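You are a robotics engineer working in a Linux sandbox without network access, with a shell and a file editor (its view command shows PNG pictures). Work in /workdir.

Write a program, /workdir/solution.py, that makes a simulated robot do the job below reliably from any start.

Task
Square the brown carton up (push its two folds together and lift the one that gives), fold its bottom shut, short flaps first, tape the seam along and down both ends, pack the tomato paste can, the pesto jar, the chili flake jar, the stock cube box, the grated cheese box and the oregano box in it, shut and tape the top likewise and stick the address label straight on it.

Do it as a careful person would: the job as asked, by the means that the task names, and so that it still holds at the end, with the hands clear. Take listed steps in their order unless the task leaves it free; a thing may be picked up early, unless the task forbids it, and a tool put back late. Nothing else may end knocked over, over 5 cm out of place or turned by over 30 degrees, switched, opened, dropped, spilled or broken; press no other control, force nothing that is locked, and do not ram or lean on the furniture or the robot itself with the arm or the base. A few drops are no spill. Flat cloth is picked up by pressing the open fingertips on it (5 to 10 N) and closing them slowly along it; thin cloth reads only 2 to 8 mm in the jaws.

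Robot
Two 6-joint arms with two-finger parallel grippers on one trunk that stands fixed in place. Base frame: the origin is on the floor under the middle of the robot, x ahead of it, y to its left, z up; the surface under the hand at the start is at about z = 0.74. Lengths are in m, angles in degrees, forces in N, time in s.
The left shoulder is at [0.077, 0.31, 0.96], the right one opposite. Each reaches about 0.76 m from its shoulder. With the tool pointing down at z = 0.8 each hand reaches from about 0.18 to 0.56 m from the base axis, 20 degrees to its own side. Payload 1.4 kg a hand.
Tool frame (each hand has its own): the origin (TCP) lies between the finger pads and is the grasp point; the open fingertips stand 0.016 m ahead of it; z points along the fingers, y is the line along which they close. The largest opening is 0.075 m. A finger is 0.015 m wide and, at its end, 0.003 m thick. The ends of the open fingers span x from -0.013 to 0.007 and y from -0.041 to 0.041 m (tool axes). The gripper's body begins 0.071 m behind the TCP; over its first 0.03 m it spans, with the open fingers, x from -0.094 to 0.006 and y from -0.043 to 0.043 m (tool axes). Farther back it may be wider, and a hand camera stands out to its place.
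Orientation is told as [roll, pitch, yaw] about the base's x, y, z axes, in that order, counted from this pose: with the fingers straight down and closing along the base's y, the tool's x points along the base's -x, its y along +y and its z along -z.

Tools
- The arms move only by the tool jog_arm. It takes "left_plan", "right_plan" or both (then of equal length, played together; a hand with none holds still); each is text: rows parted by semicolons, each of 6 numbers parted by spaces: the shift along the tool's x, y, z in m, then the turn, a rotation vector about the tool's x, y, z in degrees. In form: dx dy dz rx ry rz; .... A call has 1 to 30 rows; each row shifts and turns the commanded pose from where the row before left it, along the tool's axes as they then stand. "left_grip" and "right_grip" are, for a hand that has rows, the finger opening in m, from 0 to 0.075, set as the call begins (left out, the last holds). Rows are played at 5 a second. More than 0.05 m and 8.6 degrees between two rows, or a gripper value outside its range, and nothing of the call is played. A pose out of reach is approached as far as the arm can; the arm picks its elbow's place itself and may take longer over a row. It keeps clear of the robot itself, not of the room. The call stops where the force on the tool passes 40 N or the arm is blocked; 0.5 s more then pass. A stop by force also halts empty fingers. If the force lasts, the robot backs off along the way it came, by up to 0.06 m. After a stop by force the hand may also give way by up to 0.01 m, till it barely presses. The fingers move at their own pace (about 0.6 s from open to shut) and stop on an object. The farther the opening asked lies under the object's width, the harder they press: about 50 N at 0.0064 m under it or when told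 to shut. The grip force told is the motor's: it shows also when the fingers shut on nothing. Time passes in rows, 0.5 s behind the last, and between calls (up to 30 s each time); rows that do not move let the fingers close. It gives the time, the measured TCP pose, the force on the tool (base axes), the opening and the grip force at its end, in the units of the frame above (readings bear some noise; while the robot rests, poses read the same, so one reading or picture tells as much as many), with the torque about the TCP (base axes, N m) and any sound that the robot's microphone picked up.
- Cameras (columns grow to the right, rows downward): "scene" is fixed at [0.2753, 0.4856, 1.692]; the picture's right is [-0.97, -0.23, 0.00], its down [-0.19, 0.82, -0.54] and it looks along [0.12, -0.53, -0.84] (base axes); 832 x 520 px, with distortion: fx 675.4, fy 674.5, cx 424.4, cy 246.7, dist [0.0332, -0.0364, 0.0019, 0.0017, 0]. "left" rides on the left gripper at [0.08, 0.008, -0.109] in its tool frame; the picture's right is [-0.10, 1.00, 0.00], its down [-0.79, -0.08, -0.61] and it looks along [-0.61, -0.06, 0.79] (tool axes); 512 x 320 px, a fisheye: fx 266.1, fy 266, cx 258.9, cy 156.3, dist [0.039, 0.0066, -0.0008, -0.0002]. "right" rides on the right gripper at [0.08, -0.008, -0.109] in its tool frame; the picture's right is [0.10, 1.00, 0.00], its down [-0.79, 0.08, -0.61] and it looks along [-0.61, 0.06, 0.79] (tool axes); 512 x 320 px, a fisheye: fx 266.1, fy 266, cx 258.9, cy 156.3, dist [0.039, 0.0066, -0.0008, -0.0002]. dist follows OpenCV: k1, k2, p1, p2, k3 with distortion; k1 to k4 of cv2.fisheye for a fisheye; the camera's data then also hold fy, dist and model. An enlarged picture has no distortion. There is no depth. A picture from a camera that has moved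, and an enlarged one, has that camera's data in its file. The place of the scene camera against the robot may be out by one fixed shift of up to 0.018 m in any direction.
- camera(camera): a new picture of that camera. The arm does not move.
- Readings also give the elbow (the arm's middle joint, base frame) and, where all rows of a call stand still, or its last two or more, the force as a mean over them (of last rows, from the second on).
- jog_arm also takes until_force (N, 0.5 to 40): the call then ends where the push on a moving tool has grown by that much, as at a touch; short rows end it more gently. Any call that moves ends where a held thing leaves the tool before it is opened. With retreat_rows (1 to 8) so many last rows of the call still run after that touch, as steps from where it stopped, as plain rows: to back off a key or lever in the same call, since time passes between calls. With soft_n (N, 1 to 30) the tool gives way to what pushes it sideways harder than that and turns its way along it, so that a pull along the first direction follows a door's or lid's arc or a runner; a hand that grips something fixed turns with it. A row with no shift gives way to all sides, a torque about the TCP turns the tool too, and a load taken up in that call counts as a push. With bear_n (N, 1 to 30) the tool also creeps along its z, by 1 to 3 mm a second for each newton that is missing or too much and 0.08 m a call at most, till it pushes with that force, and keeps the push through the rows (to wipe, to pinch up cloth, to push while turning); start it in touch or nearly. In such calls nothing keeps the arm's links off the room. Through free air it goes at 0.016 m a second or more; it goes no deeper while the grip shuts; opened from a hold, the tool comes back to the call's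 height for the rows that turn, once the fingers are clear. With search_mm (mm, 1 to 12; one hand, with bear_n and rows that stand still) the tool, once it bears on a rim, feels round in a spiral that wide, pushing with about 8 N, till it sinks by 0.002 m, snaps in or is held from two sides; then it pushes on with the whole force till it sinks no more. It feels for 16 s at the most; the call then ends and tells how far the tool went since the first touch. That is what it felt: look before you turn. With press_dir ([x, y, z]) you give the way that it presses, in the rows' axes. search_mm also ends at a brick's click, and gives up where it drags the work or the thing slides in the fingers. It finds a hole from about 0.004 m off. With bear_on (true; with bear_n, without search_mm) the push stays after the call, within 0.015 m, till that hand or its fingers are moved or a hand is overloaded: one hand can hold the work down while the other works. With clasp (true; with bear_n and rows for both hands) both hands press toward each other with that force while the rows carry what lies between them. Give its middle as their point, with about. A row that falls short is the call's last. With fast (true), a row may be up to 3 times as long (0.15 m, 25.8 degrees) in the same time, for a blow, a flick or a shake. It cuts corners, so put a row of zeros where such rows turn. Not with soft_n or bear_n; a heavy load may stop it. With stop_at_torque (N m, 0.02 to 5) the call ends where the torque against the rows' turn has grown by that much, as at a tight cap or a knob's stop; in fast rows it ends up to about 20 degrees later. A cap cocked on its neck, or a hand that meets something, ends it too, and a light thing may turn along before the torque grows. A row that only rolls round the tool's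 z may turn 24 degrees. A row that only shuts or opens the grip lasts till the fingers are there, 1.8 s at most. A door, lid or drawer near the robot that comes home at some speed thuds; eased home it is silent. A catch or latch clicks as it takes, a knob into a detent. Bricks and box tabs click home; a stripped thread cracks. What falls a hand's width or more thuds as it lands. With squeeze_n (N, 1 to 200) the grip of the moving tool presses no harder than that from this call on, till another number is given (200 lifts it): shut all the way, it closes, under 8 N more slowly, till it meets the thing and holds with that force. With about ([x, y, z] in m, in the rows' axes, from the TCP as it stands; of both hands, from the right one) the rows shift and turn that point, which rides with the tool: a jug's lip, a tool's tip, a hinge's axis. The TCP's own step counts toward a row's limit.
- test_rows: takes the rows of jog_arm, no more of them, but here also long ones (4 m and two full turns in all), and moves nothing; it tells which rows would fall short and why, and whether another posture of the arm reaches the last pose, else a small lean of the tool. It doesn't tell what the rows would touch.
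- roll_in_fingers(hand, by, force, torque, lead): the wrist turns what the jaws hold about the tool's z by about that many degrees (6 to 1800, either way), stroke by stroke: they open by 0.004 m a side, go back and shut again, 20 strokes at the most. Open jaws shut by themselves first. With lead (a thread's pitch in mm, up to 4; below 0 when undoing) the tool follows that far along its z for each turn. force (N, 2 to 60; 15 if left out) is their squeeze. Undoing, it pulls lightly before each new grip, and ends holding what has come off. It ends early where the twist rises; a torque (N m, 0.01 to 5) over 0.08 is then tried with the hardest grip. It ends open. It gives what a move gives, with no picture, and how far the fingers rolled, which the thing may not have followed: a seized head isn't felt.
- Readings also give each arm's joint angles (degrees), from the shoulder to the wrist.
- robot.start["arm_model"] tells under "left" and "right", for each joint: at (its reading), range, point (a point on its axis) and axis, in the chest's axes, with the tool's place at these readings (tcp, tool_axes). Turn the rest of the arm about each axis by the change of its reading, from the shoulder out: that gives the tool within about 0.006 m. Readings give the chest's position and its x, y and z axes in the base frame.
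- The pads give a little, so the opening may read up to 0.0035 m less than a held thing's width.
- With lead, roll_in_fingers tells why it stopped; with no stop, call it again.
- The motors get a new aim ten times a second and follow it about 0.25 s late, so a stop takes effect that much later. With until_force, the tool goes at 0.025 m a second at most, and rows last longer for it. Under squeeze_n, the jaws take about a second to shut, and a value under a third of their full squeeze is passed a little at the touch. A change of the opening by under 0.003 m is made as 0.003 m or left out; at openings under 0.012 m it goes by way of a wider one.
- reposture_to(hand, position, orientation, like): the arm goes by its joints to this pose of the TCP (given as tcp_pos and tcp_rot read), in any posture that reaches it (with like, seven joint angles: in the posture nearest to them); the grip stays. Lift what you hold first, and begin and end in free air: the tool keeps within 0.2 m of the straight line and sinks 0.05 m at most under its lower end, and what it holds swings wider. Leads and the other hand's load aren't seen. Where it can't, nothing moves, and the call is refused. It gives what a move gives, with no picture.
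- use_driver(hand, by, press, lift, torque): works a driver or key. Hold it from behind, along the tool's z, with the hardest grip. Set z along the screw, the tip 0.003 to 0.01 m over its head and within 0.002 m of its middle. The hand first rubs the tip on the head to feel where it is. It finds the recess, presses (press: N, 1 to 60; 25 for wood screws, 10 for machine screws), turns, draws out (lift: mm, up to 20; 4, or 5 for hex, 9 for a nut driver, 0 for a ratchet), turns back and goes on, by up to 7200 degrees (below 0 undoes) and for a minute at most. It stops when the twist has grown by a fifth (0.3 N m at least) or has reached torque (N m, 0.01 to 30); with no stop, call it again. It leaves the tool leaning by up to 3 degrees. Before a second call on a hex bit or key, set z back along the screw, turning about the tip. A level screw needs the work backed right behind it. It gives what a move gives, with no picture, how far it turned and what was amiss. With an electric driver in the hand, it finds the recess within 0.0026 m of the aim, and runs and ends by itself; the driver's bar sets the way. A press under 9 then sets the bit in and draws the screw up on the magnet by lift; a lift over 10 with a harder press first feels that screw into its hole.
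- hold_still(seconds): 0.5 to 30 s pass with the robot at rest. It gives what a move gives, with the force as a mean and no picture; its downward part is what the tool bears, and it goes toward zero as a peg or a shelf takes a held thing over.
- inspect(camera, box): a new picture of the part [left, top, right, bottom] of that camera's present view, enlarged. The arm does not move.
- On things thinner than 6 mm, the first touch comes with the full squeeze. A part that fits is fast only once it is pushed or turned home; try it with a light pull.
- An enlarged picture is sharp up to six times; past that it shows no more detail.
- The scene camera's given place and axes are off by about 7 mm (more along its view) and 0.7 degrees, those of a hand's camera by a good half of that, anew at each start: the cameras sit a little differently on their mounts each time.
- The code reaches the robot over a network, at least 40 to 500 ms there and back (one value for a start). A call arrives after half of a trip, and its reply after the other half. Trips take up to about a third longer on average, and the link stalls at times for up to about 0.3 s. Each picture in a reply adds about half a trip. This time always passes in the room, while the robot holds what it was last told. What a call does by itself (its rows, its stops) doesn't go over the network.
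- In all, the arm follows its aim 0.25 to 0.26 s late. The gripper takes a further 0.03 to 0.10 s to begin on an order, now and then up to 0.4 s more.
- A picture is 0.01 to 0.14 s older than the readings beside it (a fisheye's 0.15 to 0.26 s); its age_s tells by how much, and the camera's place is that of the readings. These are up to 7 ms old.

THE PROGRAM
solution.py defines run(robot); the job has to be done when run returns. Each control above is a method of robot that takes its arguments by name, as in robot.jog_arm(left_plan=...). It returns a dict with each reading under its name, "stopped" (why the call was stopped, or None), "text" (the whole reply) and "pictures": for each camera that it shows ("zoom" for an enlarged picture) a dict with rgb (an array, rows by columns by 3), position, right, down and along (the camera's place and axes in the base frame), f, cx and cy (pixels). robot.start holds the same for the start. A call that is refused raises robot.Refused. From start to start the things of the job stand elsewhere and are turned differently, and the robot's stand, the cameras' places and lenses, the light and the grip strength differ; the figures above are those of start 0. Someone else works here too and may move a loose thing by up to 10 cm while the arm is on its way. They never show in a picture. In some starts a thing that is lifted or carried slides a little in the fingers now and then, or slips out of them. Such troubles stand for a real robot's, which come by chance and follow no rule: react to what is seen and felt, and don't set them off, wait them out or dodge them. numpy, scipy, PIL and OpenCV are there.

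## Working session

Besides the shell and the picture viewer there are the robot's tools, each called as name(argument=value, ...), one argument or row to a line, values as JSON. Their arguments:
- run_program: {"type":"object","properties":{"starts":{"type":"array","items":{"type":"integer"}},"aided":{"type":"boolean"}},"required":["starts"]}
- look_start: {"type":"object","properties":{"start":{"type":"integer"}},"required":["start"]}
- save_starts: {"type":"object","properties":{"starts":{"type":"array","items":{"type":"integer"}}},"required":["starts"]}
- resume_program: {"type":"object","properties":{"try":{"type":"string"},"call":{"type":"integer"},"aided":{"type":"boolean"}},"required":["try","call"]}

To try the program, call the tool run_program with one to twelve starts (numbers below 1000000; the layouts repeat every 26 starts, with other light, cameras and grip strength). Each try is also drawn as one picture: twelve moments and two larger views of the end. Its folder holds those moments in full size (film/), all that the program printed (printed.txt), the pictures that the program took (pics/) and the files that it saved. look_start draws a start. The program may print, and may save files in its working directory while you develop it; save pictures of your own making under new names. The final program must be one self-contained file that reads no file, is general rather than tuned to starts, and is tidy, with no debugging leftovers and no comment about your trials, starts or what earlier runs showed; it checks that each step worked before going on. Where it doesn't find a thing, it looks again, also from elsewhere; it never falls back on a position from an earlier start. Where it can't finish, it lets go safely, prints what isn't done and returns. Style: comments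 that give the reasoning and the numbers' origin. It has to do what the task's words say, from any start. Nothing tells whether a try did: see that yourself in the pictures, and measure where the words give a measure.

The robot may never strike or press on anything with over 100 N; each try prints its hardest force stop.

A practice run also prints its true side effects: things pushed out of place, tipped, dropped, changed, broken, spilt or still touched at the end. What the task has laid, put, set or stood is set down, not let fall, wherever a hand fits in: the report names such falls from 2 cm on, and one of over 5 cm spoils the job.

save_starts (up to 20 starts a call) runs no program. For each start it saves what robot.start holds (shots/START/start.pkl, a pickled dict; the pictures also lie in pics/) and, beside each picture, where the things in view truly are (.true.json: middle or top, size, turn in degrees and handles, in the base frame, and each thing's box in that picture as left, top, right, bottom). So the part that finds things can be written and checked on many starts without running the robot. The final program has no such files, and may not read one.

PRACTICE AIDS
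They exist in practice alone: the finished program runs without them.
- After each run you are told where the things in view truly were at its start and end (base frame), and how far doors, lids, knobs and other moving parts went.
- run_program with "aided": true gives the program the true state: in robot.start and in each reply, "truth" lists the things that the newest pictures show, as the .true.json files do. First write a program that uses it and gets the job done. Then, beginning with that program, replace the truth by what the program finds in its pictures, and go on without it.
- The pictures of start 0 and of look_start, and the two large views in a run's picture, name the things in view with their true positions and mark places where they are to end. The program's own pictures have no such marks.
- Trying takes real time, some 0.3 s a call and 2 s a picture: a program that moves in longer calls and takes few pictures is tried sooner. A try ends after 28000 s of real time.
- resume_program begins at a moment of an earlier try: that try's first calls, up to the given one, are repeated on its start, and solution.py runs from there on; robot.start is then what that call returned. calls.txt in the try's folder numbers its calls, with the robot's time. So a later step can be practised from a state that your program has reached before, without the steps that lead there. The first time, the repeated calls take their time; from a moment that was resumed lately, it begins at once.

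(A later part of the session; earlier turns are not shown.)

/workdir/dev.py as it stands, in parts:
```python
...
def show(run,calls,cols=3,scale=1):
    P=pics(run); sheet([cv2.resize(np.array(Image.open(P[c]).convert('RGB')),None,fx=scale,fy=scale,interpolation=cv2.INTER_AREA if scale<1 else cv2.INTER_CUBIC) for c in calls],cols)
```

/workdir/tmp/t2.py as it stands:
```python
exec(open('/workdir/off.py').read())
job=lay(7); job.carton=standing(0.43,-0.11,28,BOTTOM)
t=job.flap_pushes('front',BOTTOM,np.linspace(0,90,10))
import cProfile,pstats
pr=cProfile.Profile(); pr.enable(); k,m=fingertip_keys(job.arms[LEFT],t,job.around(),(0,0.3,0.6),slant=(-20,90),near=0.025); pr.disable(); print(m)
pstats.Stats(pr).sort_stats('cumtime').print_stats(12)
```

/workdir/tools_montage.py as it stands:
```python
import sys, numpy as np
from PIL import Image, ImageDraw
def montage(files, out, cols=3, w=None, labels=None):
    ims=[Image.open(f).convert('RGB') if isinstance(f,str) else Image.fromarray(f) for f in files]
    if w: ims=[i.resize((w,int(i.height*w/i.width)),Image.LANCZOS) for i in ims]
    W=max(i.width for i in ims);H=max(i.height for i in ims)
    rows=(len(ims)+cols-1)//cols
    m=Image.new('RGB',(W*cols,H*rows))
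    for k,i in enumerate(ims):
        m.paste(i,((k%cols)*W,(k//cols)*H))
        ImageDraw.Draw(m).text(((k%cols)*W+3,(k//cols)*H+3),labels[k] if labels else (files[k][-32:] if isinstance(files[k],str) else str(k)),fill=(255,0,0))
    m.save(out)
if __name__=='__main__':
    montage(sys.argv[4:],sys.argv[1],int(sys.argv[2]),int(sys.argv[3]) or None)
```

```bash
cd /workdir && cat src/job.py src/survey.py src/find.py
```

```text
TRUNK = [box((0.02, 0, 0.83), (0.25, 0.8, 0.05)), box((0.0, 0, 1.3), (0.06, 0.06, 0.9))]     # shelf and mast
TABLE_TOP = box((0.6, 0, TABLE - 0.02), (0.9, 2.0, 0.04))
BOARD_TOP = TABLE + 0.009           # of the two wooden boards that the goods and the tape gun lie on
PLACE_SCALE = vec(1, 0.7, 0.003)    # how much x, y and a degree of turn count when places are compared
AMPLE = 0.55                        # a merit with which a step is carried out as the carton stands


def rate(step, floor=-np.inf):
    """Let a step plan, and return its least merit (1 is ample, under 0 fails).

    A step is a generator: it yields merits while it plans, then None, and then moves the arms.
    """
    worst = 2.0
    for merit in step:
        if merit is None or min(worst, merit) <= floor:
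            return worst if merit is None else min(worst, merit)
        worst = min(worst, merit)
    return worst


def perform(step):
    for _ in step:
        pass


def best_of(steps, count=14):
    """Of (label, step) in the order of liking, the first with ample merit or else the best: merit, label, step."""
    best = (0.0, None, None)
    for label, step in itertools.islice(steps, count):
        merit = rate(step, best[0] + 0.05 * bool(best[0]))
        if merit > best[0] + 0.05 * bool(best[0]):
            best = (merit, label, step)
        if merit > AMPLE:
            break
    return best


def area(low, high, height):
    return np.array([(x, y, height) for x in np.linspace(low[0], high[0], 8) for y in np.linspace(low[1], high[1], 8)])


def wall_at(y):
    """The room's wall at the table's right end."""
    return box((0.5, y - 0.1, 1.1), (1.6, 0.2, 1.0))


class Job:
    """What is known of the table, and the ways to look at it."""

    def __init__(self, robot):
        self.bot = Bot(robot)
        self.arms = self.bot.arms
        self.carton = self.gun = self.gun_home = self.label = self.label_skew = self.table_edge = None
        self.gun_grip = None        # the tool's pose in the gun's frame
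        self.roll_gripped = None    # how high the camera saw the gun's roll right after that grip
        self.gun_fallen = False     # whether the gun has left the fingers and is yet to be picked up
        self.packed = {}            # name: solid, in the carton's frame
        self.taken = None           # name of the one in the left hand, and the tool's pose where it was gripped
        self.fall = None            # over which place of the table a thing has left the fingers
        self.doubted = {}           # name: where a last look before gripping did not show it
        self.setbacks = []          # where the carton stood, or was slid to, each time that the present step got no further
        self.goods_seen = False     # whether nothing has gone amiss since the last look at the goods
        # Solids of all else around.  Till they are found, keep over 0.1 m and short of the instruction card.
        self.things = {'clutter': box((0.6, 0, TABLE + 0.05), (0.9, 2.0, 0.1)),
                       'card': box((0.82, 0, 0.95), (0.4, 1.2, 0.4)),
                       'wall': wall_at(-0.66)}

    def around(self, *but):
        """All that the arms must keep clear of, except the carton and the things named."""
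        return TRUNK + [TABLE_TOP] + self.others(*but)

    def others(self, *but):
        return [solid for name, solid in self.things.items() if name not in but]

    def everything(self):
        return self.around() + (self.carton.panels if self.carton else [])

    def travel(self, goals, grips=None, rest=0):
        self.bot.travel(goals, self.everything(), grips, rest=rest)

    def park(self, *hands):
        if hands:
            self.travel({h: parked(h) for h in hands})

    def withdraw(self):
        """Out of whatever the hands have run into: ease off, draw back along the fingers and upward, and park."""
        for hand, arm in self.arms.items():
            if arm.weight:
                self.bot.play({hand: [arm.aim] * 8}, {hand: 0.0})
                if arm.gap < 0.008:
                    arm.load = arm.weight = None
                    if hand == LEFT:
                        self.fall = arm.goal.T[:2, 3]
                    else:
                        self.gun_fallen = True
            for back in (0.0, 0.015, 0.025, 0.04):
                # Fingers that are shut on a flap would drag the carton along.
                grip = {hand: 0.02} if arm.load is None and arm.grip == 0 and arm.gap > 0.0015 else None
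                key = eased(arm.goal, back * unit(Z - 1.2 * arm.goal.T[:3, 2]))
                try:
                    self.bot.move({hand: [key]}, grip, step=0.01, rest=2)
                except Trouble:
                    continue
        self.park(*HANDS)

    def room(self, carton, frames=None):
        """Merit of the carton's place, or of its poses on a way: 15 mm from other things is ample."""
        edges = np.vstack([apply(F, half * (a, 0, b)) for F, half in carton.panels for a in np.linspace(-1, 1, 9)
                           for b in (-1, 0, 1)])
        balls = np.column_stack([apply(inv(carton.T), edges), np.full(len(edges), BOARD / 2)])
        return min(clearance(carried(balls, T), self.others() + [SHELF]) for T in frames or [carton.T]) / 0.015

    def footing(self, carton):
        """Merit of its stand on the table.  A corner may overhang, the more the broader the carton stands."""
        walls = np.vstack([apply(F, half * CORNERS) for F, half in carton.panels[::3]])
        return (walls[:, 0].min() - self.table_edge + (0.005, 0.025, 0.005, 0.05)[carton.turns]) / 0.015

    def look(self, hand, points, count=1, direction=-Z, distance=0.3, earlier=()):
        """Pictures from `count` places that between them show the points, above all those not yet well seen."""
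        arm, views = self.arms[hand], []
        if count and arm.weight:
            raise Trouble('the %s hand is not free to look' % hand)
        for _ in range(count):
            wanted = np.ones(len(points))
            for view in [*earlier, *views]:
                near = np.linalg.norm(points - view.T[:3, 3], axis=1) < 1.4 * distance
                wanted *= np.where(near & view.shows(points), 0.3, 1)
            aside = 0.3 * rot(Z, 137 * (len(earlier) + len(views))) @ X * bool(earlier or views)
            self.travel({hand: vantage(arm, points, wanted, unit(direction) + aside, distance, self.everything(),
                                       self.arms[OTHER[hand]].balls())}, {hand: OPEN}, rest=2)
            views.append(self.bot.picture(hand))
            views[-1].screens = self.carton.panels if self.carton else []
        return views

    def search(self, hand, name, views, points, finder, enough):
        """What the finder finds in the views; if it is not clearly there, look from elsewhere and add to them."""
        for more in (0, 1, 1, 2):
            views += self.look(hand, points, more, earlier=views)
            score, found = finder()
            if isinstance(found, np.ndarray): trace('found', self, name, score, found)  #D
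            if score > enough:
                return found
        raise Trouble('the %s is not to be seen' % name)

    def seek(self, hand, name, views, parts, low, high, angles=(0,), enough=0.3):
        return self.search(hand, name, views, area(low, high, parts[0][0][0][2, 3]),
                           lambda: find(views, parts, low, high, angles, cell=0.003), enough)

    def doubt(self, name, T):
        """A last look has not shown the thing at T: give up, unless it has been found there again since it last did not."""
        before, self.doubted[name] = self.doubted.get(name), T[:3, 3]
        if before is None or np.linalg.norm(before - T[:3, 3]) > 0.008:
            raise Trouble('the %s is no longer where it was' % name)

    def look_at_carton(self, *guesses):
        """See with the empty hands how the carton stands, in one of the ways guessed; the first is the likeliest."""
        guesses, views, hands = guesses or [self.carton], [], [h for h in HANDS if self.arms[h].load is None]
        # Where a hand stands, the carton is not.
        both = np.vstack([arm.balls() for arm in self.arms.values()])
        obstacles = self.around() + [panel for guess in guesses for panel in guess.panels if clearance(both, [panel]) > 0]
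        points = np.vstack([guess.corners for guess in guesses])
        self.park(*(h for h in HANDS if h not in hands))
        for ahead, distance, enough in ((0.35, 0.38, 0.72), (0.9, 0.44, 0.66), (0.0, 0.32, 0.55)):
            goals, avoid = {}, np.array([(*guesses[0].middle[:2], z, 0.01) for z in (0.95, 1.0, 1.05, 1.1, 1.15)])
            avoid = np.vstack([avoid] + [self.arms[h].balls() for h in HANDS if h not in hands])
            for hand in hands:
                goals[hand] = vantage(self.arms[hand], points, np.ones(len(points)), (ahead, -0.8 * SIDE[hand], -1),
                                      distance, obstacles, avoid)
                avoid = np.vstack([avoid, self.arms[hand].balls(goals[hand], OPEN)])
            self.bot.travel(goals, obstacles, {h: OPEN for h in hands}, rest=2)
            views += [self.bot.picture(hand) for hand in hands]
            fits = [fit_carton(views, guess) for guess in guesses]
            best = max(fits, key=lambda fit: fit[0] + 10 * (fit is fits[0]))
            _, share, carton = second_thoughts(views, best) if best[1] < 0.78 else best
            trace('carton', self, [(best[0], share, carton)] + fits, views)  #D
            if share > enough and len(views) > 1:
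                self.carton = carton
                return
        raise Trouble('the carton does not stand in any way that was foreseen')

    def places(self, liked, turns=0):
        """The carton at places that have room for it, the nearest to one of the liked ones first."""
        grid = np.array(list(itertools.product(np.arange(self.table_edge + 0.05, 0.61, 0.02), np.arange(-0.24, 0.13, 0.03),
                                               range(-24, 43, 6))))
        cost = cdist(grid * PLACE_SCALE, np.array(liked) * PLACE_SCALE).min(1)
        cost += 0.15 * np.linalg.norm((grid - self.carton.place) * PLACE_SCALE, axis=1)
        offered = np.zeros((0, 3))
        for place in grid[np.argsort(cost)]:
            # Near neighbours of a place that did not do are skipped, or the search would get nowhere.
            if cdist([place * PLACE_SCALE], offered).min(initial=1) > 0.012 + 0.002 * len(offered):
                carton = max((self.carton.at(place + y * Y, turns) for y in (0, 0.012, -0.012)),
                             key=lambda c: min(self.room(c), 1))
                if self.footing(carton) > AMPLE and self.room(carton) > AMPLE:
                    offered = np.vstack([offered, place * PLACE_SCALE])
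                    yield carton

    def expect(self, step, *outcomes):
        """Carry out a planned step, and then see which of the outcomes it had."""
        try:
            perform(step)
            self.carton = outcomes[0]
        except Trouble as trouble:
            print('Backing off:', trouble)
            self.withdraw()
            outcomes = outcomes[::-1]
        self.look_at_carton(*outcomes)

    def balked(self, carton):
        """Whether the present step has failed twice with the carton standing so."""
        return sum(np.linalg.norm((place - carton.place) * PLACE_SCALE) < 0.025 for place in self.setbacks) > 1

    def do(self, step, liked, *arguments):
        """Carry out a step.  If the arms cannot where the carton stands, slide it first to where they can."""
        def by_way_of(there):
            yield from itertools.takewhile(lambda merit: merit is not None, step(self, there, *arguments))
            yield from slide(self, self.carton, there)

        enough, there = AMPLE, None
        for moves in range(5):
            plan = step(self, self.carton, *arguments)
            here = min(rate(plan, 0.0), 0.1 if self.balked(self.carton) else 2)
            trace('note', self, step.__name__, self.carton.place, here)  #D
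            if here > enough or moves == 4:
                break
            if there:
                self.setbacks.append(there.place)
            merit, there, move = best_of(((carton, by_way_of(carton))
                                          for carton in self.places(liked) if not self.balked(carton)),
                                         14 * min(1 + len(self.setbacks), 5))
            if there is None or merit < here + 0.15 and here > 0:
                break
            trace('note', self, 'slide', there.place, merit)  #D
            self.expect(move, there, self.carton)
            if np.linalg.norm((there.place - self.carton.place) * PLACE_SCALE) < 0.025:
                enough = 0.25
        if here <= 0:
            raise Trouble('the arms find no way to do it')
        perform(plan)


GUN_TOPS = [part(0.085, 0.027, 0.805, 0.073, 0, RED), part(-0.037, 0, 0.793, 0.127, 0.0215, RED)]      # core and handle
LABEL_TOPS = [part(0, 0, 0.815, 0.114, 0.076, WHITE), part(0.03, 0, 0.815, 0.106, 0.114, DARK)]        # label and feeder


def calibrate_arms(job):
    """Look at the flat carton from six postures of each arm, and fit the arms' errors to its outline."""
    bot = job.bot
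    job.travel({h: arm.goal.T for h, arm in job.arms.items()}, {h: OPEN for h in HANDS})
    job.park(*HANDS)
    views = [bot.picture(camera) for camera in ('scene', *HANDS)]
    for attempt in range(3):
        try:
            if attempt:
                views = []
                for hand in HANDS:
                    views += job.look(hand, area((0.3, -0.35), (0.6, 0.2), TABLE), 1 + attempt, distance=0.4)
                    job.park(hand)
            middle, views = Carton(find_flat_carton(views)).middle, []
            for hand, arm in job.arms.items():
                frames = [T for T in lookouts(arm, middle, -Z, (0.27, 0.4), 40 + 5 * attempt)[attempt::3]
                          if is_free(arm, T, job.around(), job.arms[OTHER[hand]].balls())]
                for T in spread_out(hand, frames, 6):
                    job.travel({hand: T}, rest=2)
                    views.append(bot.picture(hand))
                job.park(hand)
            job.carton = Carton(calibrate(bot, views, find_flat_carton(views)))
            return views
        except Trouble as trouble:
            print('Looking again:', trouble)
    raise Trouble('the flat carton cannot be made out')


def find_gun(job, views, low=(0.2, -0.8), high=(0.62, -0.3), angles=range(40, 141, 5), enough=0.4):
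    """It lies on its side at the right, its handle to the outside."""
    T = job.seek(RIGHT, 'tape gun', views, GUN_TOPS, low, high, angles, enough)
    job.gun = refine(views, GUN_TOPS, T)[0] @ pose(NO_SHIFT, np.diag([1.0, -1.0, -1.0]))
    job.gun[2, 3] = GUN_HEIGHT
    job.things.update(gun_solids(job.gun))


def find_label(job, views, low=(0.4, -0.7), high=(0.78, -0.1)):
    """Its free edge points roughly at the robot."""
    T = job.seek(RIGHT, 'label', views, LABEL_TOPS, low, high, range(-60, 61, 5))
    T = refine(views, LABEL_TOPS, T)[0]
    job.label = T @ pose((-LABEL_LENGTH / 2, 0, LABEL_HEIGHT - T[2, 3]))
    job.things['feeder'] = job.label @ pose((0.082, 0, -0.0375)), vec(0.06, 0.059, 0.0375)
    job.things['label'] = job.label @ pose((0.015, 0, 0)), vec(0.015, LABEL_WIDTH / 2, 0.002)


def find_board(job, hand, name, views, size, middle, reach, angles):
    T = job.seek(hand, name, views, [part(0, 0, BOARD_TOP, *size, WOOD)], middle - reach, middle + reach, angles, enough=0.2)
    job.things[name] = shifted(T, (TABLE + BOARD_TOP) / 2 * Z), vec(*size, BOARD_TOP - TABLE) / 2


def survey(job):
    """Calibrate the arms and find all that matters on the table."""
    earlier = calibrate_arms(job)
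    views = {}
    for hand, low, high in ((RIGHT, (0.25, -0.72), (0.7, -0.25)), (LEFT, (0.28, 0.08), (0.72, 0.48))):
        views[hand] = [v for v in earlier if v.hand == hand]
        views[hand] += job.look(hand, area(low, high, TABLE + 0.05), 4, distance=0.33)
        job.park(hand)
    both = views[LEFT] + views[RIGHT]
    # The table's edge runs across in front of the robot, and the card leans back from its foot 0.5 m behind that.
    job.table_edge = job.seek(LEFT, 'edge of the table', both, [part(0, 0, TABLE, 0, 0.9)], (0.15, -0.12),
                              (0.42, -0.08))[0, 3]
    foot = job.seek(LEFT, 'instruction card', both, [part(0, 0, TABLE + 0.002, 0, 0.42)],
                    (job.table_edge + 0.42, -0.3), (job.table_edge + 0.57, 0.2), range(-20, 21, 2), enough=0.45)
    job.things['card'] = foot @ pose(TABLE * Z, rot(Y, 25)) @ pose((0.02, 0, 0.15)), vec(0.02, 0.22, 0.15)
    job.park(LEFT)
    find_gun(job, views[RIGHT])
    find_label(job, views[RIGHT])
    find_board(job, RIGHT, 'gun board', views[RIGHT], (0.33, 0.15), apply(job.gun, (0.05, -0.016, 0))[:2], 0.11,
               yaw_of(job.gun) + np.arange(-32, 33, 4))
    T, half = job.things['gun board']
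    job.things['wall'] = wall_at(min(-0.66, apply(T, half * CORNERS)[:, 1].min() - 0.05))
    job.park(RIGHT)
    find_goods(job, views[LEFT], (0.25, 0.0), (0.75, 0.55))
    find_board(job, LEFT, 'goods board', views[LEFT], (0.29, 0.2), np.mean([job.things[n][0][:2, 3] for n in GOODS], 0),
               0.05,
               range(-32, 33, 4))
    del job.things['clutter']


# Colours as the cameras show them: log red / green, log blue / green and log green, then the spread of each.
RED, WHITE = (1.15, -0.27, 4, 0.35, 0.3, 1), (0.08, -0.1, 5.4, 0.13, 0.15, 0.4)
DARK, WOOD = (0.1, -0.05, 4.1, 0.15, 0.15, 0.5), (0.27, -0.47, 5.05, 0.1, 0.18, 0.5)
YELLOW, GREEN = (0.15, -1.2, 5.4, 0.15, 0.55, 0.4), (-0.34, -0.55, 4.7, 0.2, 0.25, 0.6)
ORANGE, BLUE = (0.46, -1.15, 5.05, 0.16, 0.4, 0.4), (-0.1, 0.45, 4.3, 0.2, 0.3, 0.9)
OLIVE, RUST = (-0.15, -0.75, 4.7, 0.15, 0.3, 0.4), (0.82, -0.95, 4.45, 0.15, 0.3, 0.4)
AMBER, METAL = (0.52, -1.35, 4.9, 0.15, 0.4, 0.5), (0.18, -0.2, 5.2, 0.2, 0.25, 0.6)
CLOTH = (-0.6, 0.15, 4.8, 0.25, 0.2, 0.8)


def likeness(rgb, colour):
    r, g, b = np.moveaxis(np.log(rgb + 8), -1, 0)
    return np.exp(-0.5 * (((np.stack([r - g, b - g, g], -1) - colour[:3]) / colour[3:]) ** 2).sum(-1))


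def fittest(scores, guess, spread, count, wider=1):
    """Search by chance round a guess, ever more narrowly round the eight best: the best score and where it is."""
    tries = guess + CHANCE.normal(size=(count, len(guess))) * spread * wider
    for share in (0.3, 0.15, 0.07, 0.03):
        best = tries[np.argsort(-scores(tries))[:8]]
        tries = np.vstack([best, np.repeat(best, 25, 0) + share * CHANCE.normal(size=(200, len(guess))) * spread])
    return max(zip(scores(tries), tries), key=first)


def part(x, y, top, length, width, colour=None):
    """A flat top in its thing's frame; with no width a disc, with no length a mere edge."""
    return (pose((x, y, top)), vec(length, width, 0) / 2), colour


def evidence(views, grid, height, colour):
    """What the views agree on at that height: edges (their direction as a doubled angle) and that colour."""
    maps, weights = 0.0, 0.0
    for view in views:
        rgb, visible = grid.lay(view, height)
        gx, gy = (cv2.Sobel(np.log(rgb + 8), -1, a, b, scale=0.125) for a, b in ((0, 1), (1, 0)))
        xx, xy, yy = (gx * gx).sum(2), (gx * gy).sum(2), (gy * gy).sum(2)
        strength = xx + yy + 0.05 ** 2
        away = np.linalg.norm(grid.xy - view.T[:2, 3], axis=2) ** 2 + (view.T[2, 3] - height) ** 2
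        weight = cv2.erode(visible.astype(np.uint8), None) * (view.T[2, 3] - height) / away ** 2
        alike = likeness(rgb, colour) if colour else 0 * xx
        maps = maps + weight * np.array([(xx - yy) / strength, 2 * xy / strength, alike])
        weights = weights + weight
    return (maps / (weights + 1.0)).astype(np.float32)


def find(views, parts, low, high, angles=(0,), taken=(), cell=0.002):
    """Score (edges times colour, 1 at best) and pose of a thing whose origin lies between low and high."""
    size = max(np.linalg.norm(T[:2, 3]) + np.linalg.norm(half) for (T, half), _ in parts) + 2 * cell
    grid, n = Grid(np.subtract(low, size), np.add(high, size), cell), int(size / cell)
    maps = [evidence(views, grid, T[2, 3], colour) for (T, _), colour in parts]
    allowed = np.all((grid.xy >= low) & (grid.xy <= high), -1) & grid.clear_of(taken)
    best = (-np.inf, None)
    for angle in angles:
        score = 0.0
        for ((T, half), colour), layers in zip(parts, maps):
            points, out = ring(half, cell / 2)
            cells = np.rint((points + T[:3, 3]) @ rot(Z, angle)[:2].T / cell).astype(int) + n
            doubled = 2 * (np.arctan2(out[:, 1], out[:, 0]) + math.radians(angle))
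            kernels = np.zeros((3, 2 * n + 1, 2 * n + 1), np.float32)
            for kernel, values in zip(kernels, (np.cos(doubled), np.sin(doubled))):
                np.add.at(kernel, tuple(cells.T), values / len(cells))
            cv2.fillConvexPoly(kernels[2], cv2.convexHull(cells[:, ::-1].astype(np.int32)), 1)
            kernels[2] /= kernels[2].sum()
            cosines, sines, filled = (cv2.filter2D(m, -1, k) for m, k in zip(layers, kernels))
            score = score + (cosines + sines) * (np.sqrt(np.abs(filled)) if colour else 1) / len(parts)
        i = np.unravel_index(np.argmax(np.where(allowed, score, -np.inf)), allowed.shape)
        best = max(best, (score[i], pose((*grid.xy[i], 0), rot(Z, angle))), key=first)
    return best


def refine(views, parts, T):
    """The pose fitted to the tops' edges (its z is how much higher they lie), and the share of edges found."""
    def moved(x):
        return pose(T[:3, 3] + x[:3], rot(Z, x[3]) @ T[:3, :3])

    x, hits, counts = fit_outline(views, lambda x: ([(moved(x) @ F, half) for (F, half), _ in parts], [v.T for v in views]),
                                  np.zeros(4), (0.004, 0.004, 0.003, 4), (4, 3), any_edge, rims)
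    return moved(x), max(hits / counts)


def confirm(views, parts, T, reach, turns=(0,)):
    """The pose within `reach` of T at which the views show the parts; None if they do not, or better farther off."""
    (score, found), (rival, _) = (find(views, parts, T[:2, 3] - r, T[:2, 3] + r, yaw_of(T) + np.array(turns))
                                  for r in (reach, 0.035))
    trace('glance', None, '%d' % (100 * rival), score, found[:3, 3] - T[:3, 3])  #D
    return shifted(found, T[2, 3] * Z) if score > max(0.16, 0.85 * rival) else None
```

```bash
cd /workdir && awk '$2>335 && $2<520' runs/137_start319/calls.txt | tr '\n' ';' | cut -c1-3500; echo; cat exp/dev2.py; cat exp/t2.py; cat mk.sh sm.sh
```

```text
157 335.2 s jog_arm;158 336.2 s jog_arm;159 337.1 s jog_arm;160 338.0 s jog_arm;161 338.9 s jog_arm;162 339.9 s jog_arm;163 340.8 s jog_arm;164 341.7 s jog_arm;165 342.6 s jog_arm;166 343.6 s jog_arm;167 344.5 s jog_arm;168 345.5 s jog_arm;169 346.4 s jog_arm;170 347.4 s jog_arm;171 348.3 s jog_arm;172 358.0 s hold_still;173 360.5 s jog_arm;174 367.3 s jog_arm;175 368.4 s jog_arm;176 370.3 s jog_arm;177 370.6 s camera;178 370.9 s camera;179 375.4 s jog_arm;180 375.6 s camera;181 377.2 s jog_arm;182 377.4 s camera;183 381.2 s jog_arm;184 381.4 s camera;185 382.9 s jog_arm;186 384.3 s jog_arm;187 385.4 s jog_arm;188 387.7 s jog_arm;189 387.9 s camera;190 390.8 s jog_arm;191 391.1 s camera;192 392.1 s jog_arm;193 393.1 s jog_arm;194 394.2 s jog_arm;195 397.1 s jog_arm;196 398.8 s jog_arm;197 402.1 s jog_arm;198 402.3 s camera;199 409.2 s jog_arm;200 410.5 s jog_arm;201 410.7 s camera;202 417.3 s jog_arm;203 419.7 s jog_arm;204 425.2 s jog_arm;205 425.4 s camera;206 426.9 s jog_arm;207 428.2 s jog_arm;208 429.3 s jog_arm;209 431.6 s jog_arm;210 431.8 s camera;211 433.7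 s jog_arm;212 439.6 s jog_arm;213 440.5 s reposture_to;214 442.4 s jog_arm;215 443.9 s jog_arm;216 445.6 s jog_arm;217 447.6 s jog_arm;218 449.9 s jog_arm;219 451.2 s jog_arm;220 452.7 s jog_arm;221 454.5 s jog_arm;222 456.4 s jog_arm;223 460.5 s jog_arm;224 464.9 s jog_arm;225 465.8 s reposture_to;226 466.8 s reposture_to;227 468.1 s jog_arm;228 469.6 s jog_arm;229 471.3 s jog_arm;230 473.2 s jog_arm;231 474.5 s jog_arm;232 476.1 s jog_arm;233 477.8 s jog_arm;234 482.2 s jog_arm;235 486.6 s jog_arm;236 486.8 s camera;237 487.1 s camera;238 490.5 s jog_arm;239 490.7 s camera;240 491.1 s camera;241 496.2 s jog_arm;242 496.4 s camera;243 502.2 s jog_arm;244 502.4 s camera;245 507.3 s jog_arm;246 507.5 s camera;247 512.1 s jog_arm;248 512.4 s camera;249 517.6 s jog_arm;250 517.8 s camera;



# ---------------- dev helpers ----------------
import pickle, builtins, time, sys, json, traceback
np.set_printoptions(precision=3,suppress=True,linewidth=200)
def print(*a,**k):
    with open('out.txt','a') as f: builtins.print(*a,file=f,**k)
def mm(v,k=1000): return ','.join('%d'%round(x*k) for x in v)
_call=Bot.call
def _logged(self,name,**k):
    r=_call(self,name,**k); self.n=getattr(self,'n',0)+1
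    if not hasattr(self,'truth'): self.truth={t['name']:t for t in self.robot.start.get('truth',[])}
    if 'truth' in r: self.now={t['name']:t for t in r['truth']}; self.truth.update(self.now)
    for a in r:
        if 'reach' in a or 'short' in a: print('   !',self.n,a,r[a])
        elif ('sound' in a or 'heard' in a) and 'rip' not in str(r[a]): print('<%d %s>'%(self.n,str(r[a])[:24]),end='')
    if r.get('stopped'): print('   STOP',self.n,r['stopped'][:70]); self.stop={a:b for a,b in r.items() if a!='pictures'}
    return r
Bot.call=_logged
def true_state(job,near):
    """True carton (aided runs) as a Carton, tilt off that rest, from the newest truth."""
    T=getattr(job.bot,'now',{}); sh=near.shear; flaps=dict(near.flaps); names=[]
    if 'brown carton back wall' in T: sh=180-T['brown carton back wall']['now']
    for n in ('left wall','right wall'):
        if 'brown carton '+n in T: sh=T['brown carton '+n]['now']
    for w in WALLS:
        names.append('brown carton'+('' if w=='front' else ' %s wall'%w))
        for e,n in ((-1,'bottom'),(1,'top')):
            names.append('brown carton %s %s flap'%(w,n))
            if names[-1] in T and 'now' in T[names[-1]]: flaps[w,e]=T[names[-1]]['now']
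    if sum(n in T for n in names)<3: return None
    def res(x):
        P=carton_panels(near.T@small_pose(x*[1,1,1,100,100,100]),sh,flaps)
        return np.concatenate([p[0][:3,3]-T[n]['centre'] for n,p in zip(names,P) if n in T]+[x*1e-3])
    F=near.T@small_pose(least_squares(res,np.zeros(6)).x*[1,1,1,100,100,100])
    C=Carton((*F[:2,3],math.degrees(math.atan2(-F[0,0],F[1,0]))),near.turns,sh,flaps)
    return C,np.linalg.norm(rotvec(F[:3,:3]@C.T[:3,:3].T))
def state(C): return 'k%d %s,%.0f sh%.0f '%(C.turns,mm(C.place[:2]),C.place[2],C.shear)+'/'.join(','.join('%.0f'%C.angle(w,e) for w in WALLS) for e in (BOTTOM,TOP))
def off(C,t):
    if not t: return ''
    d=np.abs(np.r_[(C.place-t[0].place)*(170,170,.5),(C.shear-t[0].shear)/4,[(C.angle(*f)-t[0].angle(*f))/9 for f in FLAPS],t[1]/3])
    return '| TRUE '+state(t[0])+' t%.0f'%t[1] if d.max()>1 else ''
def exerted(arm,at=None):
    at=arm.goal.at if at is None else at
    J=jacobian(arm.hand,arm.q,apply(forward(arm.hand,arm.q),at))[:3]; w=vec(.1,.1,.1,1,1,1)
    tau=STIFFNESS*np.radians(arm.aim-arm.q)
    if arm.weight: tau=tau-arm.weight[0]*jacobian(arm.hand,arm.q,apply(forward(arm.hand,arm.q),arm.weight[1]))[2]
    return np.linalg.lstsq(J.T*w[:,None],tau*w,rcond=None)[0]
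VERBOSE=set()
def short(a):
    if isinstance(a,float): return '%.3g'%a
    if isinstance(a,dict): return '{'+' '.join(short(v) for v in a.values())+'}'
    if isinstance(a,(list,tuple,np.ndarray)): return '('+','.join(short(v) for v in a)+')'
    return str(a)
def keep_views(job,views,tag):
    pickle.dump(([{a:b for a,b in v.__dict__.items() if a not in('smooth','screens')} for v in views],getattr(job.bot,'now',None)),open('views_%04d_%s.pkl'%(job.bot.n,tag),'wb'))
def trace(what,job,*a):
    if what=='glance': print('[glance %s %d d%s]'%(a[0][:5],100*a[1],mm(a[2][:2])),end=''); return
    n=job.n if what=='steer' else job.bot.n
    if what=='steer' and 'steer' in VERBOSE: print(' '.join(mm(job.arms[h].miss(k))+'F'+mm(exerted(job.arms[h]),1) for h,k in zip(*a)),end=' | ')
    if what=='note': print(n,*map(short,a))
    if what=='found':
        name,score,T=a; t=job.bot.truth.get({'label':'address label','gun board':'packing board'}.get(name,name))
        print('[%s %d%s]'%(name.split()[0],100*score,' e'+mm(T[:2,3]-t['centre'][:2]) if t else ''),end='')
    if what=='carton':
        fits,views=a; _,sh,C=fits[0]; keep_views(job,views,'carton'); t=true_state(job,C)
        print(n,'LOOK%d'%(100*sh),mm([f[0] for f in fits],1),state(C),off(C,t))
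    if what=='goods' and job.fall is not None: keep_views(job,a[0],'goods'); pickle.dump(a[1:],open('goods_%04d.pkl'%n,'wb')); save(job,'fall')
    if what=='over':
        views,sh,C=a; keep_views(job,views,'over'); pickle.dump((job.carton.place,job.carton.shear,job.carton.flaps),open('over_%04d.pkl'%n,'wb')); print('[over %d d%s]'%(100*sh,mm((C.place-job.carton.place)*(1,1,.001))),end='')
    if what=='spy' and 'spy' in VERBOSE:
        t=true_state(job,job.carton); print(n,'  spy',state(t[0])+' t%.0f'%t[1] if t else '',' '.join(mm(r.miss()) for r in job.arms.values()))
class _P(pickle.Pickler):
    def persistent_id(self,o): return 'C:'+o.__name__ if isinstance(o,type) and globals().get(o.__name__) is o and o.__module__==Job.__module__ else None
class _U(pickle.Unpickler):
    def persistent_load(self,p): return globals()[p[2:]]
def save(job,name):
    r,rep=job.bot.robot,job.bot.reply; job.bot.robot=None; job.bot.reply={k:v for k,v in rep.items() if k!='pictures'}
    with open('ck_%.2f_%.4f.pkl'%(rep['t'],rep['left_tcp_pos'][0]),'wb') as f: _P(f).dump(job)
    job.bot.robot,job.bot.reply=r,rep; print('== %s: call %d t %.0f cpu %.0f'%(name,job.bot.n,rep['t'],time.process_time()))
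def load(robot):
    import glob
    t,x=robot.start['t'],robot.start['left_tcp_pos'][0]
    if t==0: job=Job(robot); job.stage=0
    else:
        def d(f): a=f.split('ck_')[1][:-4].split('_'); return abs(float(a[0])-t)+300*abs(float(a[1])-x)
        f=min(sorted(glob.glob('/workdir/runs/*/ck_*.*_*.pkl'))[::-1],key=d); print('resume',f[14:],'%.2f'%d(f))
        job=_U(open(f,'rb')).load(); job.bot.robot=robot; job.bot.n0=job.bot.n; job.bot.__dict__.setdefault('rips',0); job.__dict__.setdefault('doubted',{}); job.__dict__.setdefault('setbacks',[]); job.__dict__.setdefault('taken',None); job.__dict__.setdefault('fall',None); job.__dict__.setdefault('gun_fallen',False); job.packed={n:(F if isinstance(F,tuple) else (F,half_of(n))) for n,F in job.packed.items()}
    JOB[0]=job
    return job
def guarded(f):
    def run(robot):
        try: f(robot)
        except Exception as e: print('FAILED',repr(e)[:200],' < '.join('%s:%d'%(f.name,f.lineno) for f in traceback.extract_tb(e.__traceback__)[::-1][:7]))
    return run
def split_calls(when,rows=2,spy=True):
    """From now on, calls for which when(n) holds are sent a few rows at a time, with the readings printed."""
    play=Bot.play
    def parts(self,aims,grips=None,**o):
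        if not when(self): return play(self,aims,grips,**o)
        for i in range(0,max(map(len,aims.values())),rows):
            play(self,{h:q[i:i+rows] for h,q in aims.items()},grips,**o)
            s=' '.join('%s %s F%s R%s'%(h[0],mm(apply(self.arms[h].tool(),self.arms[h].goal.at)),mm(exerted(self.arms[h]),1),mm(self.reply[h+'_wrist_force'],1)) for h in aims)
            t=spy and true_state(JOB[0],JOB[0].carton)
            print('   ',i,s,state(t[0])[:22]+' t%.0f'%t[1] if t else '')
    Bot.play=parts
JOB=[None]
def go_on(robot,last=99):
    job=load(robot); S=stages(job)
    while job.stage<=min(last,len(S)-1):
        name,done,attempt=S[job.stage]; was=job.bot.__dict__.get('n')
        CHANCE.bit_generator.state=np.random.default_rng(0).bit_generator.state
        if not accomplish(job,done,attempt): print('GAVE UP',name); return job
        job.stage+=1
        if job.bot.n!=was: save(job,'%d %s'%(job.stage-1,name))
    job.park(*HANDS); print('END'); return job
_play0=Bot.play
def _play1(self,aims,grips=None,**o):
    was={h:self.arms[h].aim for h in aims}
    try: return _play0(self,aims,grips,**o)
    except Trouble as t:
        if not hasattr(self,'stop'): raise
        import re
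        m=re.search(r'row (\d+)',str(t)); i=int(m.group(1)) if m else 1
        for h,q in aims.items():
            q=[was[h]]+q
            print('    ',h[0],len(q)-1,'rows; aims',*[mm(a,1) for a in q[max(i-2,0):i+1]],'read',mm(self.stop[h+'_joint angles'],1),'tcp',mm(self.stop[h+'_tcp_pos']),'F',mm(self.stop[h+'_wrist_force'],1),'from',mm(q[0],1))
        raise
Bot.play=_play1
def load_from(robot,run,stage):
    """A stage's checkpoint, with the arms as they stand now."""
    import glob
    job=next(j for j in (_U(open(f,'rb')).load() for f in glob.glob('/workdir/runs/%s/ck_*.pkl'%run)) if j.stage==stage)
    job.bot.robot=robot; job.__dict__.setdefault('doubted',{}); job.__dict__.setdefault('setbacks',[]); JOB[0]=job
    job.bot.call('hold_still',seconds=0.5); job.bot.regain(*HANDS)
    return job
_travel0=Bot.travel
def _centres(bot): return {n:np.array(t['centre']) for n,t in getattr(bot,'now',{}).items() if 'centre' in t and 'flap' not in n}
def _travel1(self,goals,*a,**k):
    if getattr(self,'inside',0): return _travel0(self,goals,*a,**k)
    was,n0=_centres(self),self.__dict__.get('n'); self.inside=1
    try: return _travel0(self,goals,*a,**k)
    finally:
        self.inside=0; now=_centres(self); held=any(r.load is not None for r in self.arms.values())
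        d=[(np.linalg.norm(now[n]-was[n]),n) for n in was if n in now and ('carton' in n or not held)]
        if d and max(d)[0]>0.006: print('   BUMP',n0,max(d)[1][-16:],'%d'%(1000*max(d)[0]),'<'.join(f.name for f in traceback.extract_stack()[-2:-6:-1]))
Bot.travel=_travel1
@guarded
def run(robot): go_on(robot)
#!/bin/bash
cd /workdir; cat src/{kin,cam,shape,fit,body,bot,see,find,plan,job,survey,square,turn,flaps,tape,goods,pack,label,main}.py "$@" > solution.py
#!/bin/bash
for d in runs/$1_start*; do f=$d/out.txt; [ -f $f ] || f=$d/printed.txt; echo "== ${d##*start}: $(tail -1 $f | cut -c1-100) | $(grep -h 'tape end' $f | sed 's/.*tape end//' | tr -d '\n')"; grep -h "Backing off\|FAILED\|Looking again" $f | sed 's/.*Backing off: //; s/stopped in row //; s/; the comm.*//; s/ (the readings.*//' | cut -c1-90; done
```

```bash
cd /workdir && cat src/bot.py
```

```text
class Trouble(Exception):
    """A step did not work out; the message says what was seen or felt."""


STIFFNESS = vec(400, 400, 400, 12, 12, 12)      # N m per rad, command against reading
FLEX = vec(0, 0.05, 0.03, 0.5, 0.5, 0.3)        # degrees per N m, reading against the true joint
GIVE = np.degrees(1 / STIFFNESS) + FLEX
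# What calibration may find: six joint offsets (degrees); shift (m) and turn (degrees) of the whole arm,
# counted at the fingertips in a middle posture, where the readings are best; the same of the camera
# on the hand.  Means and spreads are this make of arm's, measured against things of known place.
ERROR_MEAN = vec(0, 0.15, -0.2, 0.5, 0, 0, 0.002, 0.0014, 0.0044, 0, -0.4, 0, 0.0005, -0.002, 0.0015, -0.3, 0, 0)
ERROR_SPREAD = vec(0.5, 0.6, 0.6, 2.7, 1.5, 2.2, 0.002, 0.002, 0.0012, 0.3, 0.4, 0.1, 0.003, 0.003, 0.004, 0.35, 0.25, 0.25)
JOINT_STEP = vec(2.5, 2.5, 2.5, 4, 4, 8)        # degrees that move the hand by about 15 mm
NO_FORCE = NO_SHIFT = np.zeros(3)


def small_pose(x):
    return pose(x[:3], from_rotvec(x[3:6]))


def read_pose(reply, hand):
    return pose(reply[hand + '_tcp_pos'], rpy_to_axes(reply[hand + '_tcp_rot']))


@functools.lru_cache(16)
def shoulder(hand, error):
    middle = pose((0.42, 0.28 * SIDE[hand], 0.88), DOWN)
    return pose(middle[:3, 3]) @ small_pose(error[6:12]) @ pose(-forward(hand, inverse(hand, middle) + error[:6])[:3, 3])


class Key:
    """A true tool pose, with the force the tool is to exert there at the point `at` (tool frame).

    Along `firm`, the normal of a surface that does not yield, that surface sets the place.
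    """

    def __init__(self, T, force=NO_FORCE, at=TIP, firm=NO_FORCE):
        self.T, self.force, self.at, self.firm = T, np.asarray(force, float), np.asarray(at, float), firm

    def towards(self, other, s):
        """The way to another key, on which the point `at` goes straight."""
        R = blend(self.T, other.T, s)[:3, :3]
        point = (1 - s) * apply(self.T, other.at) + s * apply(other.T, other.at)
        return Key(pose(point - R @ other.at, R), self.force + s * (other.force - self.force), other.at)


class Arm:
    """Turns motor readings into true poses and wished poses into motor commands."""

    def __init__(self, hand, start):
        self.hand, self.error = hand, ERROR_MEAN.copy()
        self.lens = View(start['pictures'][hand])
        self.lens.hide(carried(hand_balls(OPEN), read_pose(start, hand)))
        self.mount = inv(read_pose(start, hand)) @ self.lens.T
        self.q = self.aim = inverse(hand, read_pose(start, hand))
        self.gap = self.grip = OPEN
        self.load, self.weight = None, None     # what it holds: balls, and (newtons, place), tool frame
        self.goal = Key(self.tool())

    def bent(self):
        """The readings plus what the links yield to their weight and to the load the motors hold."""
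        return self.q + FLEX * (weight_torques(self.hand, self.q) + STIFFNESS * np.radians(self.q - self.aim))

    def tool(self, q=None, error=None):
        error = self.error if error is None else error
        return shoulder(self.hand, tuple(error)) @ forward(self.hand, (self.bent() if q is None else q) + error[:6])

    def camera(self, q=None, error=None):
        error = self.error if error is None else error
        return self.tool(q, error) @ self.mount @ small_pose(error[12:])

    def command(self, key):
        """Motor angles for a key: the soft joints are aimed beyond it by what the forces bend them."""
        q = inverse(self.hand, inv(shoulder(self.hand, tuple(self.error))) @ key.T)
        torque = jacobian(self.hand, q, apply(key.T, key.at))[:3].T @ key.force if key.force.any() else np.zeros(6)
        if self.weight:
            torque += self.weight[0] * jacobian(self.hand, q, apply(key.T, self.weight[1]))[2]
        return q - self.error[:6] - FLEX * weight_torques(self.hand, q) + GIVE * torque

    def margin(self, key):
        """Degrees left to the arm's limits; each 2 mm left to the robot's body count as one."""
        q = self.command(key if isinstance(key, Key) else Key(key))
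        margin = joint_margin(q)
        if margin < 0:
            return margin
        frames, T = link_frames(self.hand, q)
        return min(margin, 500 * body_room(np.vstack([link_balls(self.hand, frames), carried(hand_balls(0.04), T)])) + 1)

    def trimmed(self, key, trim):
        """The key shifted by as much of the trim as the arm has room for."""
        options = [Key(shifted(key.T, share * trim), key.force, key.at) for share in (1, 0.75, 0.5, 0.25, 0)]
        return next((option for option in options if self.margin(option) > 0.8), options[-1])

    def miss(self, key=None):
        """Where the tool's point is, counted from where the key wants it."""
        key = key or self.goal
        return apply(self.tool(), key.at) - apply(key.T, key.at)

    def holds(self, width):
        """Whether the fingers stand on something that wide; the pads give by up to 3.5 mm."""
        return -0.005 < self.gap - width < 0.003

    def balls(self, T=None, gap=None):
        return arm_balls(self.hand, self.goal.T if T is None else T, self.gap if gap is None else gap, self.load)


class Bot:
    """Both arms: moves given as true poses, and pictures with their true cameras."""

    def __init__(self, robot):
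        self.robot, self.reply = robot, robot.start
        self.arms = {h: Arm(h, robot.start) for h in HANDS}
        self.rips = 0                           # how often tape has been heard to come off the roll
        self.gains = {camera: white_balance(View(picture)) for camera, picture in robot.start['pictures'].items()}

    def call(self, name, **arguments):
        reply = getattr(self.robot, name)(**arguments)
        self.rips += 'rip' in str(reply.get('heard'))
        if 'left_tcp_pos' in reply:
            self.reply = reply
            for hand, arm in self.arms.items():
                arm.q, arm.gap = inverse(hand, read_pose(reply, hand)), reply[hand + '_finger_gap']
        return reply

    def picture(self, camera):
        view = View(self.call('camera', camera=camera)['pictures'][camera], self.gains[camera])
        view.hand = camera if camera in HANDS else None
        if view.hand:
            view.q = self.arms[camera].bent()
            view.T = self.arms[camera].camera()
        view.hide(np.vstack([arm.balls(arm.tool()) for arm in self.arms.values()]))
        return view

    def play(self, aims, grips=None, persist=True, **options):
        """Send motor angles, one set a row; raises Trouble if the arms are stopped."""
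        for hand, grip in (grips or {}).items():
            self.arms[hand].grip = options[hand + '_grip'] = grip
        for start in range(0, max(map(len, aims.values())), 30):
            for hand, rows in aims.items():
                frames = [forward(hand, q) for q in [self.arms[hand].aim] + rows[start:start + 30]]
                steps = [inv(a) @ b for a, b in zip(frames, frames[1:])]
                options[hand + '_plan'] = ';'.join('%.6f %.6f %.6f %.4f %.4f %.4f' % (*D[:3, 3], *rotvec(D[:3, :3]))
                                                   for D in steps)
            reply = self.call('jog_arm', **options)
            stopped = reply['stopped'] or next((name for name in reply if 'out of reach' in name), None)
            for hand, rows in aims.items():
                self.arms[hand].aim = rows[start:start + 30][-1]
            if stopped:
                goals, rest = {h: self.arms[h].goal for h in aims}, {h: [self.arms[h].aim] + aims[h][start + 30:]
                                                                     for h in aims}
                lag = max(np.abs(self.arms[h].aim - self.arms[h].q).max() for h in aims)
                self.regain(*aims)
                # A laden wrist sags by up to 12 degrees; if it is taken for blocked for no more than that, go on once.
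                if not (persist and 'blocked;' in stopped and lag < 12):
                    raise Trouble(stopped)
                for hand, goal in goals.items():
                    self.arms[hand].goal = goal
                return self.follow(rest, persist=False)

    def regain(self, *hands):
        """After a stop the robot's command is no longer known; set it anew to where the arm stands."""
        for hand in hands:
            arm, reading = self.arms[hand], self.reply
            arm.aim = arm.q
            try:
                self.call('reposture_to', hand=hand, position=reading[hand + '_tcp_pos'],
                          orientation=reading[hand + '_tcp_rot'], like=reading[hand + '_joint angles'])
            except self.robot.Refused:
                pass
            arm.goal = Key(arm.tool())

    def follow(self, aims, grips=None, step=0.045, turn=8.0, rest=0, **options):
        """Go through motor angles by the joints, in as many rows as step (m) and turn (degrees) ask."""
        count = max(map(len, aims.values()))
        ways = {h: [self.arms[h].aim] + q + [q[-1]] * (count - len(q)) for h, q in aims.items()}
        rows = {h: [] for h in ways}
        for i in range(count):
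            n = 1
            while True:
                parts = {h: np.linspace(w[i], w[i + 1], n + 1) for h, w in ways.items()}
                worst = max(stride(forward(h, a), forward(h, b), step, turn)
                            for h, p in parts.items() for a, b in zip(p, p[1:]))
                if worst <= 1:
                    break
                n = max(n + 1, int(n * worst))
            for h in rows:
                rows[h] += list(parts[h][1:])
        self.play({h: r + r[-1:] * rest for h, r in rows.items()}, grips, **options)

    def move(self, paths, grips=None, step=0.02, turn=6.0, rest=0, **options):
        """Go straight from key to key, both hands in step."""
        count = max(map(len, paths.values()))
        keys = {h: [self.arms[h].goal] + [k if isinstance(k, Key) else Key(k) for k in p + p[-1:] * (count - len(p))]
                for h, p in paths.items()}
        aims = {h: [] for h in keys}
        for i in range(count):
            n = math.ceil(max(max(stride(k[i].T, k[i + 1].T, step, turn),
                                  np.linalg.norm(k[i + 1].force - k[i].force) / 4, 1) for k in keys.values()) - 1e-6)
            for h, k in keys.items():
                for j in range(n):
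                    key = k[i].towards(k[i + 1], (j + 1) / n)
                    if self.arms[h].margin(key) < 0.2:
                        raise Trouble('the %s hand cannot reach %s' % (h, np.round(key.T[:3, 3], 2)))
                    aims[h].append(self.arms[h].command(key))
        for h, k in keys.items():
            self.arms[h].goal = k[-1]
        self.follow(aims, grips, rest=rest, **options)

    def steer(self, paths, gain=0.8, limit=0.025, step=0.02):
        """Go key by key, and aim each beyond its place by what the ones before were missed.

        A newton more than reckoned bends a wrist by up to 5 mm at the fingertip; this takes it out again.
        """
        trims = {h: np.zeros(3) for h in paths}
        for keys in zip(*paths.values()):
            self.move({h: [self.arms[h].trimmed(k, trims[h])] for h, k in zip(paths, keys)}, step=step)
            for hand, key in zip(paths, keys):
                miss = self.arms[hand].miss(key)
                if np.linalg.norm(miss) > 0.032:
                    raise Trouble('the %s hand is held up at %s' % (hand, np.round(apply(key.T, key.at), 2)))
                trim = trims[hand] - gain * miss
                trim -= key.firm * (key.firm @ trim)
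                trims[hand] = trim * min(1.0, limit / (np.linalg.norm(trim) + 1e-9))
            trace('steer', self, paths, keys)  #D

    def travel(self, goals, obstacles, grips=None, room=0.025, rest=0):
        """Go by the joints to far poses, round the obstacles and the other arm."""
        def lacks_room(arm, grip):
            return clearance(arm.balls(gap=grip), obstacles) < min(0.015, clearance(arm.balls(), obstacles) - 0.002)

        # Fingers shut before they set out.  They open on the way, or at its end if there is no room where it begins.
        grips = grips or {}
        shutting = {h: grip for h, grip in grips.items() if grip < self.arms[h].gap - 0.02}
        late = {h: grip for h, grip in grips.items() if lacks_room(self.arms[h], grip)}
        if shutting:
            self.play({h: [self.arms[h].aim] * 2 for h in shutting}, shutting)
        if late:
            self.travel(goals, obstacles, {h: grips[h] for h in grips if h not in late}, room)
            return self.play({h: [self.arms[h].aim] * 3 for h in late}, late)
        ways = {h: self.route(h, T, obstacles, room, grips.get(h)) for h, T in goals.items()}
        if len(goals) == 2 and not (all(ways.values()) and self.pass_each_other(ways)):
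            for hand in sorted(goals, key=lambda h: ways[h] is None):
                self.travel({hand: goals[hand]}, obstacles, {h: grips[h] for h in grips if h == hand}, room, rest)
            return
        for hand, way in ways.items():
            if way is None and room > 0.015:
                return self.travel(goals, obstacles, grips, 0.012, rest)
            if way is None:
                raise Trouble('no free way for the %s hand to %s' % (hand, np.round(goals[hand][:3, 3], 2)))
        for hand, T in goals.items():
            self.arms[hand].goal = Key(T)
        self.follow({h: [self.arms[h].command(Key(T)) for T in w[1:]] for h, w in ways.items()}, grips, rest=rest)

    def pass_each_other(self, ways):
        count = max(map(len, ways.values()))
        padded = {h: w + w[-1:] * (count - len(w)) for h, w in ways.items()}
        for i in range(count - 1):
            legs = [[self.arms[h].balls(forward(h, q)) for q in np.linspace(inverse(h, w[i]), inverse(h, w[i + 1]), 12)]
                    for h, w in padded.items()]
            if min(apart(a, b) for a, b in zip(*legs)) < 0.02:
                return False
        return True

    def route(self, hand, goal, obstacles, room, grip=None):
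        """Poses to pass through, or None.  Near its ends a way may be as tight as those ends are."""
        arm, other = self.arms[hand], self.arms[OTHER[hand]].balls()
        start, gap = arm.goal.T, max(arm.gap, grip or 0)
        if arm.margin(goal) < 0.5:
            return None

        def free(T):
            balls = arm.balls(T, gap)
            return min(clearance(balls, obstacles), apart(balls, other) - 0.01, body_room(balls) + 0.005)

        ends = [(T[:3, 3], free(T)) for T in (start, goal)]

        def needed(away, there):
            # Where an end lies within an obstacle, the way has to come out quickly, or it could go through thin ones.
            return min(max(there, 0) + 0.1 * away, there + (0.5 if room > 0.015 else 0.15) * away) - 0.002

        def is_open(q):
            T = forward(hand, q)
            return free(T) >= min([room] + [needed(np.linalg.norm(T[:3, 3] - p), there) for p, there in ends])

        def grow(tree, target):
            """Lead the way that ends nearest to the target on towards it; tells whether it got there."""
            way = min(tree, key=lambda w: np.linalg.norm((w[-1] - target) / JOINT_STEP))
            leg = joint_leg(way[-1], target)[1:]
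            reached = list(itertools.takewhile(is_open, leg))
            if reached and arm.margin(forward(hand, reached[-1])) > 1:
                tree.append(way + reached[-1:])
                return len(reached) == len(leg)

        def shortest(way):
            skips = (i for i in range(len(way) - 1, 1, -1) if all(map(is_open, joint_leg(way[0], way[i]))))
            return way[:1] + shortest(way[next(skips, 1):]) if len(way) > 2 else way

        # Two trees of ways grow from the ends till they can be joined: at first each climbs to where there is
        # most room, then they branch by chance, mostly near their ends or an easy posture.
        trees = [[inverse(hand, start)]], [[inverse(hand, goal)]]
        if all(map(is_open, joint_leg(trees[0][0][0], trees[1][0][0]))):
            return [start, goal]
        climbed = [start, goal]
        for attempt in range(900):
            side = attempt % 2
            near, far = trees[side], trees[1 - side]
            if attempt < 16:
                climbed[side] = way_up(arm, climbed[side], gap, arm.load, obstacles, 0.015)[-1]
                target = inverse(hand, climbed[side])
            else:
                around = near[CHANCE.integers(len(near))][-1] if CHANCE.random() < 0.7 else inverse(hand, parked(hand))
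                target = np.clip(around + CHANCE.normal(size=6) * JOINT_STEP * CHANCE.choice((2, 6)), Q_LOW + 6, Q_HIGH - 6)
            grow(near, target)
            if grow(far, near[-1][-1]):
                way = shortest((near[-1] + far[-1][-2::-1])[::1 - 2 * side])
                return [start] + [forward(hand, q) for q in way[1:-1]] + [goal]
        return None

    def close(self, hand, gap):
        """Shut the fingers to that gap.  The jolt of a first touch may halt them; then they go on from there."""
        try:
            self.move({hand: [self.arms[hand].goal]}, {hand: gap}, rest=2)
        except Trouble:
            self.move({hand: [self.arms[hand].goal]}, {hand: gap}, rest=2)

    def wait(self, seconds):
        self.call('hold_still', seconds=seconds)


def parked(hand):
    return pose([0.3, 0.42 * SIDE[hand], 1.06], rot(Z, 10 * SIDE[hand]) @ rot(Y, -30) @ DOWN)


def stride(A, B, step, turn):
    """How many rows of that size lie between two poses."""
    D = inv(A) @ B
    return max(np.linalg.norm(D[:3, 3]) / step, np.linalg.norm(rotvec(D[:3, :3])) / turn)


def joint_leg(a, b):
    return np.linspace(a, b, int(max(np.abs(b - a) / JOINT_STEP)) + 2)
```

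```bash
cd /workdir && export PYTHONPATH=$PYTHONPATH:/workdir && python3 -c "
from dev import *
show('137_start319',[189,191,198,201,205,210,236,237,239,240,242,244,246,248,250],cols=4,scale=0.62)"
```

```text
(no output)
```

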